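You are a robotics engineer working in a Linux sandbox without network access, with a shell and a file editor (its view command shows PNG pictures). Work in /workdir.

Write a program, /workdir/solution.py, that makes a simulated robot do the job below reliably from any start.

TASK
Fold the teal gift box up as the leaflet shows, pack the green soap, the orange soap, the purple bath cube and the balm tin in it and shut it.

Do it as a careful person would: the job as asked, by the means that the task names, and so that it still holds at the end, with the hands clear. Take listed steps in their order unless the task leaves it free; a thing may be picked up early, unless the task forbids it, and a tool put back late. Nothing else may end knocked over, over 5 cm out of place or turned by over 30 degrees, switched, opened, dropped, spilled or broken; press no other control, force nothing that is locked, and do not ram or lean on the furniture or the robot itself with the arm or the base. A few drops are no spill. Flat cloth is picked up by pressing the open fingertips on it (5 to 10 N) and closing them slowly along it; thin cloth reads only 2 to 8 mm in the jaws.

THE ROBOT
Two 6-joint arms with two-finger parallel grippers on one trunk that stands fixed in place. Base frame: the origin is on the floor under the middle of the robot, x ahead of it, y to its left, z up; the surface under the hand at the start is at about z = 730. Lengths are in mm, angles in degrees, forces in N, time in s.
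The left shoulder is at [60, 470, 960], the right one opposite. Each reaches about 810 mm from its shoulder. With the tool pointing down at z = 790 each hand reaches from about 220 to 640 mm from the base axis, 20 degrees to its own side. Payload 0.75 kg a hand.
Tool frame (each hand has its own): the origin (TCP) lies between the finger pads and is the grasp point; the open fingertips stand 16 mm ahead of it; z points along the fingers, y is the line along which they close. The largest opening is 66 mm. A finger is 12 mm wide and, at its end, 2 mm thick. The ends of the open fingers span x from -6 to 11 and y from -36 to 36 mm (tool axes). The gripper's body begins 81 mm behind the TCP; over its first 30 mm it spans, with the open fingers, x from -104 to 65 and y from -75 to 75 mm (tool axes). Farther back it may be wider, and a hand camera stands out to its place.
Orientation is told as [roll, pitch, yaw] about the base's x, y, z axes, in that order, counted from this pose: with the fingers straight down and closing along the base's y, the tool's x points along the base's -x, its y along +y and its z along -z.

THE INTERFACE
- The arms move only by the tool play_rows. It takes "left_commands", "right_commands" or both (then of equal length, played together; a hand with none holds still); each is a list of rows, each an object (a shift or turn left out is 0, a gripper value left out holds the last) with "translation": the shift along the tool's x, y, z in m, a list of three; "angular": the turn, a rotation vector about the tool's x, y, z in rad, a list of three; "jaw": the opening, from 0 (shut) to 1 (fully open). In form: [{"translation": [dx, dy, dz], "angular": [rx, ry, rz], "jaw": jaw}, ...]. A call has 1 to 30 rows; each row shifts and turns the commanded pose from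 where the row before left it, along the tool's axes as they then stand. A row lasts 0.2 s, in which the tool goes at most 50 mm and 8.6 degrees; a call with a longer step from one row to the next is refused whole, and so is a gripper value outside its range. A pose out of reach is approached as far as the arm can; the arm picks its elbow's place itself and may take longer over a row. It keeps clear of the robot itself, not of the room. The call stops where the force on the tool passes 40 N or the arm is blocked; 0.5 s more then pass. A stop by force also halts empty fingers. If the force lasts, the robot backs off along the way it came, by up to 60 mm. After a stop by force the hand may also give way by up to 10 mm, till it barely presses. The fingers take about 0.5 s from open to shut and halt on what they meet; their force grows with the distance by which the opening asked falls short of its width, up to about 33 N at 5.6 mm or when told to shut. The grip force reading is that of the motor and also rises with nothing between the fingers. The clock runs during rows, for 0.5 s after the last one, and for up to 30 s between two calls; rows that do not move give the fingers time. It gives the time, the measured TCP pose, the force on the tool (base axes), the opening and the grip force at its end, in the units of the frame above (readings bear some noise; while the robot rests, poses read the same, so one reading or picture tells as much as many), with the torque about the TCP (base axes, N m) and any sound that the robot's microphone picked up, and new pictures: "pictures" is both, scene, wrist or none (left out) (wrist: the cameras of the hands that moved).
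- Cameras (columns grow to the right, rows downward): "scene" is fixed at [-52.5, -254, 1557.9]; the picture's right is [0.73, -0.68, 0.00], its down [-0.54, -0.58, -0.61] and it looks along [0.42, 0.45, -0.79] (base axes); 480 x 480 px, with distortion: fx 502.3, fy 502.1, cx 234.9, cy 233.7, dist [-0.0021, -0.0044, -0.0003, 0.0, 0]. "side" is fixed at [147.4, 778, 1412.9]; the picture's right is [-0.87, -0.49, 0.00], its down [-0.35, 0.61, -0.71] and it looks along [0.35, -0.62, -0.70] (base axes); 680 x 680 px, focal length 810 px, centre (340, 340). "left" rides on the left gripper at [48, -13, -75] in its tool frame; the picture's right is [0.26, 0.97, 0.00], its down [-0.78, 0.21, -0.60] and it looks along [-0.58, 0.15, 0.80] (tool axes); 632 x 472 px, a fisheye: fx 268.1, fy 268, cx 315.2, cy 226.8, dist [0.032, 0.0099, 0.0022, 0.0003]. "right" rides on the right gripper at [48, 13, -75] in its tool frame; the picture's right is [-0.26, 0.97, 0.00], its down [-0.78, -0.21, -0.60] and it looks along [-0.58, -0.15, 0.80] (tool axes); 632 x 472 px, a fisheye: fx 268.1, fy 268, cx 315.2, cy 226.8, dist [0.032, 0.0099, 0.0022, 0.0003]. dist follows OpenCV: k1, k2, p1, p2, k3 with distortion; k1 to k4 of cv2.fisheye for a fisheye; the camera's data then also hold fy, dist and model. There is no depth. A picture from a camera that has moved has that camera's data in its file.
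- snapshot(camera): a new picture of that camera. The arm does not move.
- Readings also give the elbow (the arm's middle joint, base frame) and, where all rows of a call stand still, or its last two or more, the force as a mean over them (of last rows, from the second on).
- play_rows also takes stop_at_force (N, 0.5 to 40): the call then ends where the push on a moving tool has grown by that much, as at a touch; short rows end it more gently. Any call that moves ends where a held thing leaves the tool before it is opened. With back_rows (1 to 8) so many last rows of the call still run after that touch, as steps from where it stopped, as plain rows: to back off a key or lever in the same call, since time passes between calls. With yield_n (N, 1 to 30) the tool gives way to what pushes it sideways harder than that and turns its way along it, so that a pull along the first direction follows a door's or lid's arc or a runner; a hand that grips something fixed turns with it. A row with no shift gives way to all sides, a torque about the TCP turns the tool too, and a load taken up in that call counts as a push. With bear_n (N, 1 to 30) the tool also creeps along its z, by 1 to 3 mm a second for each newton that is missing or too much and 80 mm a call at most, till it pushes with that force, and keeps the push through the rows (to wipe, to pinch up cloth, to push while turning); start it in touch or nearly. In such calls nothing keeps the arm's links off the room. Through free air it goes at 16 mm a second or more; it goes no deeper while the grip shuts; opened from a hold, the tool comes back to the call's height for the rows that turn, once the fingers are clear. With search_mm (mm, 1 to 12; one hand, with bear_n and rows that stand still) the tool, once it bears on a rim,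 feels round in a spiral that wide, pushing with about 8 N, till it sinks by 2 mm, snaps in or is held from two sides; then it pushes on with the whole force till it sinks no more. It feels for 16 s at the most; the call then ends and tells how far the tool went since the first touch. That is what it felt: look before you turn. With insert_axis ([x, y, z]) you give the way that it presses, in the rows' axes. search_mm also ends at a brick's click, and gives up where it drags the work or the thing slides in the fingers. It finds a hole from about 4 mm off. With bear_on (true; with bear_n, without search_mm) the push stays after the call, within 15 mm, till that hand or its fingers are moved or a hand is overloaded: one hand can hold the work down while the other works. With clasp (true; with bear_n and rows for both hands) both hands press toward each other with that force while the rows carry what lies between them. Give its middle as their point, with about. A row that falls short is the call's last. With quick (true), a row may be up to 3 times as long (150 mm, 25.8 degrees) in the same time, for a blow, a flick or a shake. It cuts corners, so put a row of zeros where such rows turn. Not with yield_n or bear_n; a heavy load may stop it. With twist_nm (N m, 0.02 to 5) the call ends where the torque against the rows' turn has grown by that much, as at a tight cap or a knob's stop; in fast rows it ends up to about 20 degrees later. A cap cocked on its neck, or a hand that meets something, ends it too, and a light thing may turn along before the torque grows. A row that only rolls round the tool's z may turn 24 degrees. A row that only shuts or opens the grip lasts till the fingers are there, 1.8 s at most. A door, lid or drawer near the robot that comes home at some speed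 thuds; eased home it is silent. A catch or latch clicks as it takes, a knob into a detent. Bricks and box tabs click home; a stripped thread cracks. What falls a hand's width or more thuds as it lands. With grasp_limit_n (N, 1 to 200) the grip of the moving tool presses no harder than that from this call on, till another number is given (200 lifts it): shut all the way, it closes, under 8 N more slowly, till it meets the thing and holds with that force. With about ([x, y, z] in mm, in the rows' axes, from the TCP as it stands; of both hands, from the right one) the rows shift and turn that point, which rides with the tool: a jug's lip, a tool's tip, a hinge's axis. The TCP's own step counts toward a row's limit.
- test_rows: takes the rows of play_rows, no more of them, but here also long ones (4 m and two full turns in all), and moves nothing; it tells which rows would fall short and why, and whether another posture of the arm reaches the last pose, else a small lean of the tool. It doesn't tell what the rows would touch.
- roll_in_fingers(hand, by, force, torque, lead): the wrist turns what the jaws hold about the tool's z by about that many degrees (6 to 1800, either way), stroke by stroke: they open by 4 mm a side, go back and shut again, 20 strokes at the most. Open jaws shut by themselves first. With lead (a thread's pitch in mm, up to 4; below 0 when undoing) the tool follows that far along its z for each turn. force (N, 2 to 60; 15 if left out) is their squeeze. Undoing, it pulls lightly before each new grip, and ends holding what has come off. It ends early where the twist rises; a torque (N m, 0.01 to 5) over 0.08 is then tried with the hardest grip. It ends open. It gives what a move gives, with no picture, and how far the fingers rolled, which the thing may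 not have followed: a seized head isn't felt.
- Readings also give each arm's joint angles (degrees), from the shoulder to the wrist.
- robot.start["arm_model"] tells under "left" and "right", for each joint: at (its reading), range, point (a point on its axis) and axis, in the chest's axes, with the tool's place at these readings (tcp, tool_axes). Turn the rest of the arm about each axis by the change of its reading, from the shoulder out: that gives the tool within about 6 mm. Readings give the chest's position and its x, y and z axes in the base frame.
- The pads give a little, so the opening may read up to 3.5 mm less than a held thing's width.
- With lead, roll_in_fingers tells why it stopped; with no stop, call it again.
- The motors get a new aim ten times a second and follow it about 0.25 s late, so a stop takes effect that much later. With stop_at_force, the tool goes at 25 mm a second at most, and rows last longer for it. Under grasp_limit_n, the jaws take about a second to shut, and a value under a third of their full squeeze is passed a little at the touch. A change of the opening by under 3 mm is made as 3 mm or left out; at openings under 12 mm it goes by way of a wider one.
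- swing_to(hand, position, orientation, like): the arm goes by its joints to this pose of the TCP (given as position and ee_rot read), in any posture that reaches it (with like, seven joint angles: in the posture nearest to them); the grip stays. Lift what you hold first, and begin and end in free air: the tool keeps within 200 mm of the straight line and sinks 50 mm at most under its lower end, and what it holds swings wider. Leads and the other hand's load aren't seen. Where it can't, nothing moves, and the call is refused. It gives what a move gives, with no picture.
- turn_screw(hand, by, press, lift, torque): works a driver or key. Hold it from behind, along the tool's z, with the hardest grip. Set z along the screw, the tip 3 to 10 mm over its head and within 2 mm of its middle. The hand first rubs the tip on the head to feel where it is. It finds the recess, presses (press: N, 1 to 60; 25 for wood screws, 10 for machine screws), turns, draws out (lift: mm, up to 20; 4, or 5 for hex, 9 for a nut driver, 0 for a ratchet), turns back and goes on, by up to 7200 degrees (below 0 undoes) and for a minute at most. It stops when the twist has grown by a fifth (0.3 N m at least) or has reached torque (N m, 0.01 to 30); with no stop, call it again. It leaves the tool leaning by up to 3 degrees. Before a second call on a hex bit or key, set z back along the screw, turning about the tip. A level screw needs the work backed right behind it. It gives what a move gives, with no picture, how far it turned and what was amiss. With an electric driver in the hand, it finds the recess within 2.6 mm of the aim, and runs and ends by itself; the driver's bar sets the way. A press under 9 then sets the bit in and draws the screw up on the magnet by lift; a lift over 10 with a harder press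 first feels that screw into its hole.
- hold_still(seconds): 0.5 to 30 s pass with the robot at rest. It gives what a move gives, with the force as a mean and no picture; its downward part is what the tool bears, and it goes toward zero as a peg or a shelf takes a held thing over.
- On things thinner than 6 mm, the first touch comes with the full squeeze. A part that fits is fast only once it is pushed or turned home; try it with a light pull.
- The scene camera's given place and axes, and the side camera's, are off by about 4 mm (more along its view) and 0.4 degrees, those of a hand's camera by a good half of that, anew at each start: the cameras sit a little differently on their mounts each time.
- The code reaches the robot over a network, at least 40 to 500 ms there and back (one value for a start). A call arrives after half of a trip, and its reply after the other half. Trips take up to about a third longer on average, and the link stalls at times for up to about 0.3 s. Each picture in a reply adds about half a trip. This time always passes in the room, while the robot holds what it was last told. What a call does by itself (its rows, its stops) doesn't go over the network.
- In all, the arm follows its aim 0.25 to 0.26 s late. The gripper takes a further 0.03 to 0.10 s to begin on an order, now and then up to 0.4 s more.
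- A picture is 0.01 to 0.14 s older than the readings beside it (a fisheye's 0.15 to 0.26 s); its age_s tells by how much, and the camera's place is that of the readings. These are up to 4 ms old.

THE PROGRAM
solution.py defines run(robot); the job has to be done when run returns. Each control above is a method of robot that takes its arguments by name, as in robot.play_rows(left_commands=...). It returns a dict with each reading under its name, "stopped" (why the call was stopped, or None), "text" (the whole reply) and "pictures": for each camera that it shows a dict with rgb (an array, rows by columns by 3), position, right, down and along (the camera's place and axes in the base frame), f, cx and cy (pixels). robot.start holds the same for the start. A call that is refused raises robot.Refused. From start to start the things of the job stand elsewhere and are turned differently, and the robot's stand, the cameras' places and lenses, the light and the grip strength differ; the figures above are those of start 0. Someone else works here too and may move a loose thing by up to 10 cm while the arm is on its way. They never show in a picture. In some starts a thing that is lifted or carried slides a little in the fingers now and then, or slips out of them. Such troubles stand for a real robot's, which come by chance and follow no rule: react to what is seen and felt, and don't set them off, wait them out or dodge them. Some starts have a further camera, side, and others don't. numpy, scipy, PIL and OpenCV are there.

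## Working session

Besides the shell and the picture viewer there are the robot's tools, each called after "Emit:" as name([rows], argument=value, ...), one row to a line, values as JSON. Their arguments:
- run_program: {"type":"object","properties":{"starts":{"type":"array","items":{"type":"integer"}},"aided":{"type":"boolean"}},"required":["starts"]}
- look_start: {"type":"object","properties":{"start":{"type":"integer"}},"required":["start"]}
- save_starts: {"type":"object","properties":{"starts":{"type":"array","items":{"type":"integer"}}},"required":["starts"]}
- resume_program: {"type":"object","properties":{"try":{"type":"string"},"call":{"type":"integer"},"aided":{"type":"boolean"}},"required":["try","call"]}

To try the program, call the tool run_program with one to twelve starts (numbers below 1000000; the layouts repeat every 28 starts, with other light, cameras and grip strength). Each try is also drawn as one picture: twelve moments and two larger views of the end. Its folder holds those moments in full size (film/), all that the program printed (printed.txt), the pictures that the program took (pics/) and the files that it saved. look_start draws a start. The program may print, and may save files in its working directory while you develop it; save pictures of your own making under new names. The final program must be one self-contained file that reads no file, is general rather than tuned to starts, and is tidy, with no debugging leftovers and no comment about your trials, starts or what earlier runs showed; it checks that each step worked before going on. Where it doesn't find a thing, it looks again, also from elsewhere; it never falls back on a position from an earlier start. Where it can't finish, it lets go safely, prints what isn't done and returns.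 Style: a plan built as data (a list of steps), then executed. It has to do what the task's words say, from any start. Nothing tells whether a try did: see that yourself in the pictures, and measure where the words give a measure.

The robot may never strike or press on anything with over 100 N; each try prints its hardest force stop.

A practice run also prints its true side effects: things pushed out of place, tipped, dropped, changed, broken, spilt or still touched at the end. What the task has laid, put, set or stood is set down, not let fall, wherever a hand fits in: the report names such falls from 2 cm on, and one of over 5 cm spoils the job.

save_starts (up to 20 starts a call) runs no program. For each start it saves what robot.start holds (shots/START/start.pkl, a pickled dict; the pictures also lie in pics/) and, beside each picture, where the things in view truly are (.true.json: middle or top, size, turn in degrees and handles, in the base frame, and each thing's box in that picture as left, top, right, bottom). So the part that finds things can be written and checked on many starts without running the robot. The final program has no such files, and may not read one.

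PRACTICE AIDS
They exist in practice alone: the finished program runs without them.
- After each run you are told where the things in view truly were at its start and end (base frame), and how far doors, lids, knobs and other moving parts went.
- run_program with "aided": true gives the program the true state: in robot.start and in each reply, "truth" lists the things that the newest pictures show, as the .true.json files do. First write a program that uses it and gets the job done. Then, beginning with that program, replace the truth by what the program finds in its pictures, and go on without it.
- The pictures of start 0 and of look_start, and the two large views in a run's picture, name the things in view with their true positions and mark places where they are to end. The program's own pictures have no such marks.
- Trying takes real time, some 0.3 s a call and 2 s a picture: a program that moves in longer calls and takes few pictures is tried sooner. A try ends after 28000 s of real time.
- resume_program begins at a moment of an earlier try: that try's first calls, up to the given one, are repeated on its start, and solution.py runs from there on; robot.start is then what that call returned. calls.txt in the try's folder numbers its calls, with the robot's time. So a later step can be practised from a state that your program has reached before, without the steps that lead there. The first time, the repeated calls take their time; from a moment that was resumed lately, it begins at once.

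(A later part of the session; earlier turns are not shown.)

```bash
cd /workdir; ls; ls runs | tail -5; wc -l src/*.py dev/*.py; cat solution.py
```

```text
dev
geo.py
pics
runs
shots
solution.py
src
start0
summ.py
025_start19
026_start19
027_start19
028_start19
029_start19
  138 src/a_geometry.py
   93 src/b_blank.py
   94 src/c_picture.py
  133 src/d_world.py
  184 src/e_motion.py
   37 dev/base.py
   33 dev/calib.py
   23 dev/cam.py
   32 dev/kin.py
   57 dev/lib.py
   39 dev/mock.py
  148 dev/model.py
  133 dev/rig.py
   17 dev/sheet.py
   84 dev/skills0.py
   87 dev/skills1.py
   62 dev/skills2.py
   11 dev/t1.py
   26 dev/t2.py
    9 dev/t3.py
   19 dev/tops.py
 1459 total
import sys; sys.path.insert(0,'/workdir/dev')
from skills2 import *
def run(robot):
    g=Dev(robot,state('028','i')); w=g.world
    try:
        g.arms['right'].jaw=1; g.stay(R,jaw=0,hold=3,grasp_limit_n=11,push=-3*Z); g.say('eased',R)
        T=g.goal(R)
        for f,dz in((12,0),(20,4),(20,10)):
            g.move(R,shift(z=-dz)@T,push=-f*Z,hold=3); g.say(f'push {f}',R)
        g.move(R,g.tip(R),push=-2*Z,hold=2); g.arms['right'].jaw=1; g.stay(R,jaw=0,hold=3,grasp_limit_n=5,push=-2*Z); g.say('eased',R)
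        best=None
        for yaw in(90,-90):
            P=tool(50,-57.2-10,56-3,yaw,0,50); T=w.box()@P
            if (T[:3,0]@Z)<0: best=P
        P=best
        g.travel(L,w.box()@shift(0,30,40)@P,jaw=0,height=TABLE+150); g.move(L,w.box()@shift(z=8)@P,hold=1); g.say('above')
        for f in(4,10,18):
            g.move(L,w.box()@P,push=-f*Z,hold=2); g.say(f'press {f}')
        g.move(L,shift(z=5)@g.tip(L),step=3,hold=1); g.move(L,shift(0,40,50)@g.goal(L)); g.stay(R,jaw=66,hold=2,grasp_limit_n=200); g.say('open',R)
        g.move(R,shift(-20,-50,70)@g.goal(R)); g.say('away',R)
    finally: g.dump()
```

```bash
cd /workdir; cat src/a_geometry.py src/b_blank.py src/c_picture.py
```

```text
import time

import cv2
import numpy as np
from scipy.spatial.transform import Rotation

X, Y, Z = np.eye(3)
TABLE = 730.0
HANDS = ("left", "right")


def vec(*values):
    return np.array(values, float)


def norm(v):
    return np.linalg.norm(v, axis=-1)


def shift(x=0.0, y=0.0, z=0.0):
    pose = np.eye(4)
    pose[:3, 3] = x, y, z
    return pose


def turn(axis, degrees=None, about=None):
    """Rotation about an axis through a point; with no angle, the axis is a rotation vector in degrees."""
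    size = float(np.linalg.norm(axis))
    pose = np.eye(4)
    if size < 1e-12:
        return pose
    x, y, z = np.asarray(axis, float) / size
    angle = np.radians(size if degrees is None else degrees)
    cross = np.array([[0, -z, y], [z, 0, -x], [-y, x, 0]])
    pose[:3, :3] += np.sin(angle) * cross + (1 - np.cos(angle)) * cross @ cross
    if about is not None:
        pose[:3, 3] = about - pose[:3, :3] @ about
    return pose


def frame(axes, origin):
    """Pose from three nearly orthogonal axes and an origin."""
    u, _, v = np.linalg.svd(np.array(axes, float).T)
    pose = shift(*origin)
    pose[:3, :3] = u @ v
    return pose


def inverse(pose):
    out = np.eye(4)
    out[:3, :3] = pose[:3, :3].T
    out[:3, 3] = -pose[:3, :3].T @ pose[:3, 3]
    return out


def apply(pose, points):
    return np.asarray(points, float) @ pose[:3, :3].T + pose[:3, 3]


def difference(a, b):
    """Shift (mm) and rotation vector (degrees) that take pose a to pose b."""
    return b[:3, 3] - a[:3, 3], Rotation.from_matrix(b[:3, :3] @ a[:3, :3].T).as_rotvec(degrees=True)


def displaced(pose, move, spin=(0, 0, 0)):
    return shift(*move) @ turn(spin, about=pose[:3, 3]) @ pose


def line(a, b, step=30.0, swing=6.0):
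    """Evenly spaced poses after a, up to b."""
    move, spin = difference(a, b)
    count = int(np.ceil(max(norm(move) / step, norm(spin) / swing, 1e-6)))
    return [displaced(a, move * k / count, spin * k / count) for k in range(1, count + 1)]


def steps(first, last, size):
    """Evenly spaced values after first, up to last."""
    return np.linspace(first, last, int(np.ceil(max(abs(last - first) / size, 1e-6))) + 1)[1:]


def wrap(degrees):
    return (degrees + 180.0) % 360.0 - 180.0


DOWN = turn(Y, 180)
TIP = shift(3.5, 0, 16)
JOINTS = [0, 1, 3, 4, 5, 6]


class Chain:
    """Kinematics of one arm, from joint angles in degrees to the frame between the fingertips."""

    def __init__(self, model, chest):
        self.at = vec(*model["at"])[JOINTS]
        self.points = np.array(model["point"])[JOINTS] + chest
        self.axes = np.array(model["axis"])[JOINTS]
        self.axes /= norm(self.axes)[:, None]
        self.limits = np.array(model["range"])[JOINTS]
        self.tip = frame(model["tool_axes"], model["tcp"] + chest) @ TIP
        self.shoulder = self.points[1]

    def forward(self, q):
        pose, points, axes = np.eye(4), [], []
        for point, axis, angle in zip(self.points, self.axes, q - self.at):
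            points.append(apply(pose, point))
            axes.append(pose[:3, :3] @ axis)
            pose = pose @ turn(axis, angle, point)
        return pose @ self.tip, np.array(points), np.array(axes)

    def solve(self, goal, q=None):
        """Joint angles for a pose, near q or in the ordinary posture, and what is left of the distance."""
        fresh = q is None
        q = self.seed(goal) if fresh else q.copy()
        for _ in range(25):
            pose, points, axes = self.forward(q)
            move, spin = difference(pose, goal)
            error = np.r_[move, 3.5 * spin]
            if norm(error) < 0.02:
                break
            slope = np.hstack([np.radians(np.cross(axes, pose[:3, 3] - points)), 3.5 * axes]).T
            change = np.linalg.solve(slope.T @ slope + 0.006 * np.eye(6), slope.T @ error)
            q += change * min(1.0, 25.0 / np.abs(change).max())
        if fresh:
            q[5] = wrap(q[5])
        return q, norm(error)

    def seed(self, goal):
        q = vec(self.at[0], 35, 85, 0, 60, 0)
        now = self.forward(q)[0][:3, 3] - self.shoulder
        wanted = apply(goal, (0, 0, -216)) - self.shoulder
        q[0] += self.axes[0, 2] * wrap(np.degrees(np.arctan2(wanted[1], wanted[0]) - np.arctan2(now[1], now[0])))
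        pose, _, axes = self.forward(q)
        q[5] = np.degrees(np.arctan2(np.cross(pose[:3, 0], goal[:3, 0]) @ axes[5], pose[:3, 0] @ goal[:3, 0]))
        return q

    def margin(self, q):
        """Degrees left before the nearest joint limit or the wrist's straight posture."""
        return min((q - self.limits[:, 0]).min(), (self.limits[:, 1] - q).min(), q[4] - 10, q[2] - 16)
CARD = 1.5


def mirrored(outline):
    return [(-x, y) for x, y in outline][::-1]


def symmetric(outline):
    return outline + mirrored(outline)


SIDE = [(91, -57.2), (145, -57.2), (145, 57.2), (91, 57.2)]
BACK_EAR = [(93.7, 57.2), (143.5, 57.2), (143.5, 96), (133.5, 116.3), (93.7, 116.3)]
FRONT_EAR = [(x, -y) for x, y in BACK_EAR][::-1]
WING = [(87.3, 119), (96, 120.5), (105, 126.3), (115, 137), (125, 152.3), (134.5, 170.5), (134.5, 202.5), (87.3, 220.5)]

# The blank laid flat, seen from its inside: x along the base, y toward the lid.
# Each panel has its parent, a point on its crease, the crease's axis and its outline.
PANELS = {
    "base": (None, (0, 0), (1, 0), symmetric([(91, -59.6), (91, 59.6)])),
    "right side": ("base", (91, 0), (0, -1), SIDE),
    "left side": ("base", (-91, 0), (0, 1), mirrored(SIDE)),
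    "right front ear": ("right side", (118, -57.2), (-1, 0), FRONT_EAR),
    "left front ear": ("left side", (-118, -57.2), (-1, 0), mirrored(FRONT_EAR)),
    "right back ear": ("right side", (118, 57.2), (1, 0), BACK_EAR),
    "left back ear": ("left side", (-118, 57.2), (1, 0), mirrored(BACK_EAR)),
    "front wall": ("base", (0, -59.6), (-1, 0), symmetric([(91.5, -113.5), (91.5, -59.6)])),
    "wall top": ("front wall", (0, -113.5), (-1, 0), symmetric([(89, -118.4), (89, -113.5)])),
    "inner wall": ("wall top", (0, -118.4), (-1, 0), symmetric([(86, -171.5), (88.7, -118.4)])),
    "back wall": ("base", (0, 59.6), (1, 0), symmetric([(91, 59.6), (91, 113.5)])),
    "lid": ("back wall", (0, 113.5), (1, 0), symmetric([(87.3, 113.5), (87.3, 225.2)])),
    "lid flap": ("lid", (0, 225.2), (1, 0), symmetric([(83, 225.2), (72, 272)])),
    "right lid wing": ("lid", (87.3, 186.5), (0, -1), WING),
    "left lid wing": ("lid", (-87.3, 186.5), (0, 1), mirrored(WING)),
}
NAMES = list(PANELS)
INDEX = {name: i for i, name in enumerate(NAMES)}
PARENT = [INDEX.get(PANELS[name][0]) for name in NAMES]
# A crease's frame has x along the crease, y toward the panel and z out of the parent's inside face.
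CREASE = [frame([(*axis, 0), (-axis[1], axis[0], 0), Z], (*point, 0)) for _, point, axis, _ in PANELS.values()]


def carried_by():
    """For each panel, which creases move it."""
    table = np.eye(len(NAMES), dtype=bool)
    for i in range(1, len(NAMES)):
        table[i] |= table[PARENT[i]]
    return table[:, 1:]


def borders():
    """Per panel its bounding lines; and points along all outlines, with their outward normals and panels."""
    lines = np.zeros((len(NAMES), 8, 3))
    lines[:, :, 2] = -1e3
    points, normals, owners = [], [], []
    for i, name in enumerate(NAMES):
        outline = np.array(PANELS[name][3], float)
        for j, (a, b) in enumerate(zip(outline, np.roll(outline, -1, 0))):
            normal = vec(b[1] - a[1], a[0] - b[0]) / norm(b - a)
            lines[i, j] = *normal, -normal @ a
            count = max(1, int(norm(b - a) / 5))
            for k in range(count):
                x, y = a + (b - a) * (k + 0.5) / count
                if y < -171 and 30 < abs(x) < 71:
                    if not 37 < abs(x) < 64:
                        continue
                    y -= 2.3
                points.append((x, y, 0))
                normals.append((*normal, 0))
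                owners.append(i)
    return lines, np.array(points), np.array(normals), np.array(owners)


CARRIED = carried_by()
BOUNDS, EDGE_POINTS, EDGE_NORMALS, EDGE_OWNERS = borders()


def placed_panels(base, angles):
    """For each panel, the pose that takes flat coordinates to the room."""
    poses = [base]
    for i in range(1, len(NAMES)):
        poses.append(poses[PARENT[i]] @ turn(CREASE[i][:3, 0], angles[i - 1], CREASE[i][:3, 3]))
    return np.array(poses)


def cast(poses, origin, rays, grow=0.0):
    """How far along each ray each panel is met; infinite where it is missed."""
    start = np.einsum("pji,pj->pi", poses[:, :3, :3], origin - poses[:, :3, 3])
    way = rays @ poses[:, :3, :3]
    depth = -start[:, None, 2] / np.where(np.abs(way[..., 2]) < 1e-9, 1e-9, way[..., 2])
    hit = start[:, None, :2] + depth[..., None] * way[..., :2]
    outside = (hit @ BOUNDS[:, :, :2].transpose(0, 2, 1) + BOUNDS[:, None, :, 2]).max(2)
    return np.where((outside < grow) & (depth > 0), depth, np.inf)
class Picture:
    """One picture with its lens; the camera's frame has x to the right, y down and z along the view."""

    def __init__(self, data):
        self.pose = frame([data["right"], data["down"], data["along"]], data["position"])
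        self.focus = vec(data["f"], data.get("fy", data["f"]))
        self.centre = vec(data["cx"], data["cy"])
        self.fisheye = data.get("model") == "fisheye"
        dist = np.zeros(5) if data.get("dist") is None else data["dist"]
        self.radial = dist[:4] if self.fisheye else [dist[0], dist[1], dist[4], 0.0]
        self.rgb = np.asarray(data["rgb"], np.float32)
        red, cyan = self.rgb[..., 0], self.rgb[..., 1:].mean(2)
        self.cyan = cyan - red
        self.teal = self.cyan / (red + cyan + 20)
        self.bright = self.rgb.max(2)

    def stretch(self, radius):
        square = np.minimum(radius * radius, 3.0)
        a, b, c, d = self.radial
        return 1 + square * (a + square * (b + square * (c + square * d)))

    def pixels(self, points):
        off = norm(points[..., :2]) + 1e-9
        radius = np.arctan2(off, points[..., 2]) if self.fisheye else off / np.maximum(points[..., 2], 1.0)
        return points[..., :2] * (radius * self.stretch(radius) / off)[..., None] * self.focus + self.centre

    def rays(self, pixels):
        flat = (pixels - self.centre) / self.focus
        seen = norm(flat) + 1e-9
        radius = seen
        for _ in range(5):
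            radius = seen / self.stretch(radius)
        angle = radius if self.fisheye else np.arctan(radius)
        return np.concatenate([flat * (np.sin(angle) / seen)[..., None], np.cos(angle)[..., None]], -1)

    def shows(self, points, border=4):
        pixels = self.pixels(points)
        size = vec(*self.bright.shape[::-1])
        return (pixels > border).all(-1) & (pixels < size - border).all(-1) & (points[..., 2] > 0.15 * norm(points))


def sample(image, pixels):
    grid = pixels.reshape(-1, pixels.shape[-2], 2).astype(np.float32)
    found = cv2.remap(image, grid[..., 0], grid[..., 1], cv2.INTER_LINEAR, borderValue=0)
    return found.reshape(pixels.shape[:-1] + image.shape[2:])


def across(picture, points, along, outward):
    """Where edge points are seen, and the edges' outward normals in the picture."""
    pixels = picture.pixels(points)
    tangent = picture.pixels(points + 0.3 * along) - pixels
    normal = tangent[:, ::-1] * (1, -1) / (norm(tangent)[:, None] + 1e-9)
    side = ((picture.pixels(points + 0.3 * outward) - pixels) * normal).sum(1)
    return pixels, normal * np.where(side < 0, -1, 1)[:, None]


def step_place(profiles, index, half):
    """Offset, in samples, of the step in each profile from the given index."""
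    part = profiles[np.arange(len(profiles))[:, None], index[:, None] + np.arange(-half, half + 1)]
    rise = part[:, :1] - part[:, -1:]
    share = (part - part[:, -1:]) / np.where(np.abs(rise) < 1, 1, rise)
    return np.clip(share, 0, 1).sum(1) - 0.5 - half


def fit_mount(picture, mount, width):
    """Corrects a hand camera's place from the outline of the dark fingers; gives it with the number of matches."""
    points, along, middles = [], [], []
    for sign in (1, -1):
        for a, b, count in (((4.8, 0, 0), (-4.8, 0, 0), 4), ((-4.8, 0, 0), (-28.1, 6.3, -66), 10),
                            ((4.8, 2.66, 0), (10.25, 13.1, -26), 8)):
            a, b = ((vec(*end) + Y * width / 2) * (1, sign, 1) for end in (a, b))
            for share in np.linspace(0.2, 0.8, count) if count == 4 else np.linspace(0.06, 0.95, count):
                points.append(a + share * (b - a))
                along.append((b - a) / norm(b - a))
                middles.append((-0.5, sign * (width / 2 + 3), -16))
    axes, given = mount[:3, :3], mount[:3, 3]
    points, along, middles, place = np.array(points), np.array(along), np.array(middles), given
    for span in (16, 12, 6, 3):
        pixels, normal = across(picture, (points - place) @ axes, along @ axes, (points - middles) @ axes)
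        offsets = np.arange(-span - 2, span + 2.01, 0.5)
        bright = sample(picture.bright, pixels[:, None] + offsets[:, None] * normal[:, None])
        i = np.arange(4, len(offsets) - 4)
        score = np.where((bright[:, i - 4] < 70) & (bright[:, i + 4] > 90), bright[:, i + 1] - bright[:, i - 1], 0)
        score = score * np.exp(-0.5 * (offsets[i] / span) ** 2)
        best, found = score.argmax(1) + 4, score.max(1) > 10
        target = pixels + normal * (offsets[best] + 0.5 * step_place(bright, best, 4))[:, None]
        for _ in range(4):
            miss, *moved = (((picture.pixels((points - place - 0.01 * way) @ axes) - target) * normal).sum(1)
                            for way in (0 * X, X, Y, Z))
            slope = (np.array(moved) - miss).T / 0.01
            weight = found / ((span / 6) ** 2 + miss ** 2)
            place = place - np.linalg.solve(slope.T @ (slope * weight[:, None]) + np.eye(3) / 6,
                                            slope.T @ (weight * miss) + (place - given) / 6)
    return frame(axes.T, place), int((found & (np.abs(miss) < 0.6)).sum())
```

```bash
cd /workdir; cat src/d_world.py src/e_motion.py
```

```text
BOX, ANGLES = slice(0, 3), slice(3, 17)
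ARM = {"left": slice(17, 34), "right": slice(34, 51)}
ARM_SPREAD = vec(0.8, 0.8, 1, 3, 3, 3, 2, 2, 2, 0.2, 0.2, 0.8, 0.8, 0.8, 0.25, 0.25, 0.25)


def screws(axes, points):
    """Velocity fields of turns by one degree."""
    return np.radians(np.hstack([axes, np.cross(points, axes)]))


SLIDES = np.hstack([np.zeros((3, 3)), np.eye(3)])


class World:
    """A Kalman filter over the box's place, its creases and the errors of the arms' readings.

    An arm's error consists of six joint offsets, a shift and a tilt of its foot, and a passing rest.
    """

    def __init__(self, chains):
        self.chains = chains
        self.x = np.zeros(51)
        self.cov = np.diag(np.r_[15, 15, 3, np.full(14, 0.2), ARM_SPREAD, ARM_SPREAD] ** 2)

    def box(self):
        return shift(self.x[0], self.x[1], TABLE + CARD / 2) @ turn(Z, self.x[2])

    def panels(self):
        return placed_panels(self.box(), self.x[ANGLES])

    def angle(self, panel):
        return self.x[2 + INDEX[panel]]

    def spread(self, panel):
        return np.sqrt(np.diag(self.cov))[2 + INDEX[panel]]

    def crease(self, panel):
        return self.panels()[PARENT[INDEX[panel]]] @ CREASE[INDEX[panel]]

    def expect(self, panel, angle, spread):
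        i = 2 + INDEX[panel]
        self.cov[i, :] = self.cov[:, i] = 0
        self.x[i], self.cov[i, i] = angle, spread ** 2

    def loosen(self, mm, degrees):
        self.cov[BOX, BOX] += np.diag([mm, mm, degrees]) ** 2

    def arm_moved(self, hand, degrees):
        keep = np.exp(-degrees / 40)
        rest = slice(ARM[hand].start + 11, ARM[hand].stop)
        self.x[rest] *= keep
        self.cov[rest, :] *= keep
        self.cov[:, rest] *= keep
        self.cov[rest, rest] += np.diag(ARM_SPREAD[11:] ** 2) * (1 - keep ** 2)

    def foot(self, hand):
        error = self.x[ARM[hand]]
        return shift(*error[6:9]) @ turn((*error[9:11], 0), about=self.chains[hand].shoulder)

    def tip(self, hand, q):
        """Where the fingertips truly are at these joint readings."""
        error = self.x[ARM[hand]]
        return displaced(self.foot(hand) @ self.chains[hand].forward(q + error[:6])[0], error[11:14], error[14:])

    def joints(self, hand, pose, q=None):
        error = self.x[ARM[hand]]
        plain = inverse(self.foot(hand)) @ displaced(pose, -error[11:14], -error[14:])
        q, miss = self.chains[hand].solve(plain, None if q is None else q + error[:6])
        return q - error[:6], miss

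    def slopes(self, hand, q, points, owners, gradient):
        """How each edge point's offset in the picture changes with the state."""
        poses = self.panels()
        creases = np.array([poses[PARENT[i]] @ CREASE[i] for i in range(1, len(NAMES))])
        tip, joints, axes = self.chains[hand].forward(q)
        wrench = np.hstack([np.cross(points, gradient), gradient])
        slopes = np.zeros((len(points), len(self.x)))
        slopes[:, BOX] = wrench @ np.vstack([SLIDES[:2], screws(Z, poses[0, :3, 3])]).T
        slopes[:, ANGLES] = wrench @ screws(creases[:, :3, 0], creases[:, :3, 3]).T * CARRIED[owners]
        slopes[:, ARM[hand]] = -wrench @ np.vstack([screws(axes, joints), SLIDES, screws(np.eye(3)[:2], joints[1]),
                                                    SLIDES, screws(np.eye(3), tip[:3, 3])]).T
        return slopes

    def edges(self, camera):
        """Outline points on the faces turned to the camera, with their directions and outward normals."""
        poses = self.panels()[EDGE_OWNERS]
        axes = poses[:, :3, :3]
        points = np.einsum("nij,nj->ni", axes, EDGE_POINTS) + poses[:, :3, 3]
        outward, face = np.einsum("nij,nj->ni", axes, EDGE_NORMALS), axes[:, :, 2]
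        points += face * (CARD / 2 * np.sign(((camera[:3, 3] - points) * face).sum(1)))[:, None]
        return points, np.cross(face, outward), outward

    def match(self, picture, camera, span):
        """Outline points that stand against the background, and where the picture shows them."""
        points, along, outward = self.edges(camera)
        axes = camera[:3, :3]
        local = (points - camera[:3, 3]) @ axes
        pixels, normal = across(picture, local, along @ axes, outward @ axes)
        k = np.flatnonzero(picture.shows(local))
        for off in (3.0, 6.0):
            rays = picture.rays(pixels[k] + off * normal[k]) @ axes.T
            k = k[np.isinf(cast(self.panels(), camera[:3, 3], rays)).all(0)]
        if not len(k):
            return k, pixels[k], normal[k]
        offsets = np.arange(-span - 3, span + 3.01, 0.5)
        track = pixels[k, None] + offsets[:, None] * normal[k, None]
        teal, cyan, bright = (sample(image, track) for image in (picture.teal, picture.cyan, picture.bright))
        i = np.arange(6, len(offsets) - 6)
        good = (teal[:, i - 6] + teal[:, i - 4] > 0.16) & (teal[:, i + 6] + teal[:, i + 4] < -0.04) & (bright[:, i + 6] > 60)
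        score = np.where(good, (cyan[:, i - 1] - cyan[:, i + 1]) * np.exp(-0.5 * (offsets[i] / (span + 1)) ** 2), 0)
        best, found = score.argmax(1) + 6, score.max(1) > 2
        target = pixels[k] + normal[k] * (offsets[best] + 0.5 * step_place(cyan, best, 5))[:, None]
        return k[found], target[found], normal[k][found]

    def observe(self, hand, q, mount, picture, spans=(30, 20, 12, 6, 3, 3)):
        """Fits the state to a hand camera's picture; gives the number of outline points that agree."""
        prior, knowledge = self.x.copy(), np.linalg.inv(self.cov)
        for span in spans:
            k, target, normal = self.match(picture, self.tip(hand, q) @ mount, span)
            if len(k) < 12:
                self.x = prior
                return 0
            for _ in range(2):
                camera = self.tip(hand, q) @ mount
                points = self.edges(camera)[0][k]
                miss, *moved = (((picture.pixels(apply(inverse(camera), points + 0.05 * way)) - target) * normal).sum(1)
                                for way in (0 * X, X, Y, Z))
                slopes = self.slopes(hand, q, points, EDGE_OWNERS[k], (np.array(moved) - miss).T / 0.05)
                weight = 0.2 / (max(0.7, span / 4) ** 2 + miss ** 2)
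                total = knowledge + slopes.T @ (slopes * weight[:, None])
                self.x = self.x - np.linalg.solve(total, slopes.T @ (weight * miss) + knowledge @ (self.x - prior))
        self.cov = np.linalg.inv(total)
        return int((np.abs(miss) < 1.2).sum())
OPEN = 66.0
FRICTION = vec(0.22, 0.95, 0.42, 0.22, 0.32, 0.3)  # degrees by which each joint trails its command
STIFFNESS = vec(2.4, 4.6, 4.0, 0.7, 1.1, 0.3)  # N m per degree


class Failed(Exception):
    """A step could not be done."""


class Arm:
    """One arm's readings and the command that it was last given."""

    def __init__(self, name, start):
        self.name = name
        self.chain = Chain(start["arm_model"][name], vec(*start["chest position"]))
        self.read(start)
        self.forget()
        self.band, self.bias, self.jaw = FRICTION.copy(), vec(0, -0.2, 0, 0, 0, 0), self.width
        self.mount = self.given_mount = inverse(self.reading) @ Picture(start["pictures"][name]).pose
        self.mount_matches = 30

    def read(self, reply):
        def value(key):
            return np.array(reply[f"{self.name}_{key}"], float)

        tool = shift(*value("position"))
        tool[:3, :3] = Rotation.from_euler("xyz", value("ee_rot"), degrees=True).as_matrix()
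        self.reading = tool @ DOWN @ TIP
        self.q = self.chain.solve(self.reading, value("joint angles")[JOINTS])[0]
        self.width, self.grip, self.force = float(value("width")), float(value("grip_force")), value("contact_force")

    def forget(self):
        """After a stop the robot goes on from where the arm is."""
        self.command, self.aim, self.way, self.push = self.reading, self.q.copy(), np.zeros(6), np.zeros(3)

    def row(self, q, jaw, push, finger):
        """The row that brings the joints to q, leading each by its friction and by its share of the push."""
        self.way = np.clip(self.way + (q - self.aim) / 0.08, -1, 1)
        self.aim = q
        self.push = self.push + (push - self.push) * min(1.0, 9.0 / (norm(push - self.push) + 1e-9))
        tip, points, axes = self.chain.forward(q)
        torque = np.cross(axes, apply(tip, Y * finger) - points) @ self.push / 1000
        wanted = self.chain.forward(q + self.way * self.band + self.bias + torque / STIFFNESS)[0] @ inverse(TIP)
        last = self.command @ inverse(TIP)
        move, spin = difference(last, wanted)
        share = min(1.0, 49.0 / (norm(move) + 1e-9), 8.5 / (norm(spin) + 1e-9))
        self.command = displaced(last, share * move, share * spin) @ TIP
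        row = {"translation": list(share * move @ last[:3, :3] / 1000),
               "angular": list(np.radians(share * spin @ last[:3, :3]))}
        if jaw is not None and jaw != self.jaw:
            row["jaw"], self.jaw = float(np.clip(jaw / OPEN, 0, 1)), jaw
        return row

    def learn(self):
        error = np.where(np.abs(self.way) > 0.9, self.aim - self.q, 0)
        self.bias += 0.2 * error
        self.band = np.clip(self.band + 0.1 * error * self.way, 0.5 * FRICTION, 1.6 * FRICTION)


class Rig:
    """The robot with what is known about the room."""

    def __init__(self, robot):
        self.robot = robot
        self.arms = {hand: Arm(hand, robot.start) for hand in HANDS}
        self.world = World({hand: arm.chain for hand, arm in self.arms.items()})
        self.reply = robot.start
        for hand in HANDS:
            self.check_mount(hand, Picture(robot.start["pictures"][hand]))

    def check_mount(self, hand, picture):
        arm = self.arms[hand]
        if arm.width > OPEN - 1 and arm.mount_matches < 44:
            mount, matches = fit_mount(picture, arm.given_mount, arm.width)
            if matches > arm.mount_matches:
                arm.mount, arm.mount_matches = mount, matches

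    def tip(self, hand):
        return self.world.tip(hand, self.arms[hand].q)

    def goal(self, hand):
        return self.world.tip(hand, self.arms[hand].aim)

    def call(self, tool, **arguments):
        reply = getattr(self.robot, tool)(**arguments)
        if tool != "snapshot":
            self.reply = reply
            for hand, arm in self.arms.items():
                before = arm.q
                arm.read(reply)
                self.world.arm_moved(hand, norm(arm.q - before))
        return reply

    def play(self, hand, postures, jaw=None, hold=0, push=(0, 0, 0), finger=0.0, **options):
        """Runs through joint postures; tells whether the run ended without a stop.

        The push is a force that the tips are to exert, at the place finger along their closing line.
        """
        arm = self.arms[hand]
        jaws = list(jaw) if np.ndim(jaw) else [jaw] * len(postures)
        rows = list(zip(postures, jaws))
        rows += rows[-1:] * hold
        for first in range(0, len(rows), 30):
            commands = [arm.row(q, opening, vec(*push), finger) for q, opening in rows[first:first + 30]]
            reply = self.call("play_rows", **{hand + "_commands": commands}, **options)
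            if reply["stopped"] or any("out of reach" in key for key in reply):
                for halted in self.arms.values() if reply["stopped"] else [arm]:
                    halted.forget()
                return False
        return True

    def postures(self, hand, poses, q=None):
        """Joint postures along poses, or None where one is out of reach."""
        found = []
        for pose in poses:
            q, miss = self.world.joints(hand, pose, q)
            if miss > 0.5 or self.arms[hand].chain.margin(q) < 1.2:
                return None
            found.append(q)
        return found

    def follow(self, hand, poses, **options):
        postures = self.postures(hand, poses, self.arms[hand].aim)
        if postures is None:
            raise Failed(f"a pose is out of the {hand} arm's reach")
        return self.play(hand, postures, **options)

    def move(self, hand, pose, step=30.0, swing=6.0, **options):
        return self.follow(hand, line(self.goal(hand), pose, step, swing), **options)

    def stay(self, hand, hold=2, **options):
        return self.play(hand, [self.arms[hand].aim], hold=hold, **options)

    def sweep(self, hand, start, end):
        """Joint postures straight from one to another, spaced to fit the rows' limits."""
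        chain = self.arms[hand].chain
        count = int(np.abs(end - start).max() / 8) + 1
        while True:
            postures = [start + (end - start) * k / count for k in range(count + 1)]
            poses = [chain.forward(q)[0] for q in postures]
            if all(norm(move) < 42 and norm(spin) < 8 for move, spin in map(difference, poses, poses[1:])):
                return postures[1:]
            count += 1 + count // 10

    def travel(self, hand, pose, height=TABLE + 90, jaw=None):
        """Goes up to a height, over to a place above the pose and down to it."""
        here = self.goal(hand)
        rise = self.postures(hand, line(here, shift(z=max(0, height - here[2, 3])) @ here), self.arms[hand].aim)
        fall = self.postures(hand, [pose] + line(pose, shift(z=max(0, height - pose[2, 3])) @ pose))
        if rise is None or fall is None:
            raise Failed(f"a pose is out of the {hand} arm's reach")
        postures = rise + self.sweep(hand, rise[-1], fall[-1]) + fall[::-1]
        done = self.play(hand, postures, jaw=[None] * len(rise) + [jaw] * (len(postures) - len(rise)), hold=1)
        self.arms[hand].learn()
        return done

    def picture(self, hand):
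        """A picture from the hand once it has come to rest; the picture's place renews the readings."""
        arm = self.arms[hand]
        time.sleep(0.3)
        self.shot = self.call("snapshot", camera=hand)["pictures"][hand]
        picture = Picture(self.shot)
        arm.reading = picture.pose @ inverse(arm.given_mount)
        arm.q = arm.chain.solve(arm.reading, arm.q)[0]
        self.check_mount(hand, picture)
        return picture

    def look(self, hand):
        arm = self.arms[hand]
        picture = self.picture(hand)
        return self.world.observe(hand, arm.q, arm.mount, picture)

    def settle(self, hand, target, within=1.0, tries=4, looks=1):
        """Brings the tips to target(), which is worked out anew after each look."""
        arm = self.arms[hand]
        for attempt in range(tries):
            self.move(hand, target(), step=10, hold=2)
            if attempt < looks:
                self.look(hand)
            move, spin = difference(self.tip(hand), target())
            if norm(move) < within and norm(spin) < 0.6 * within:
                return True
            arm.bias += 0.6 * (arm.aim - arm.q)
        return False
```

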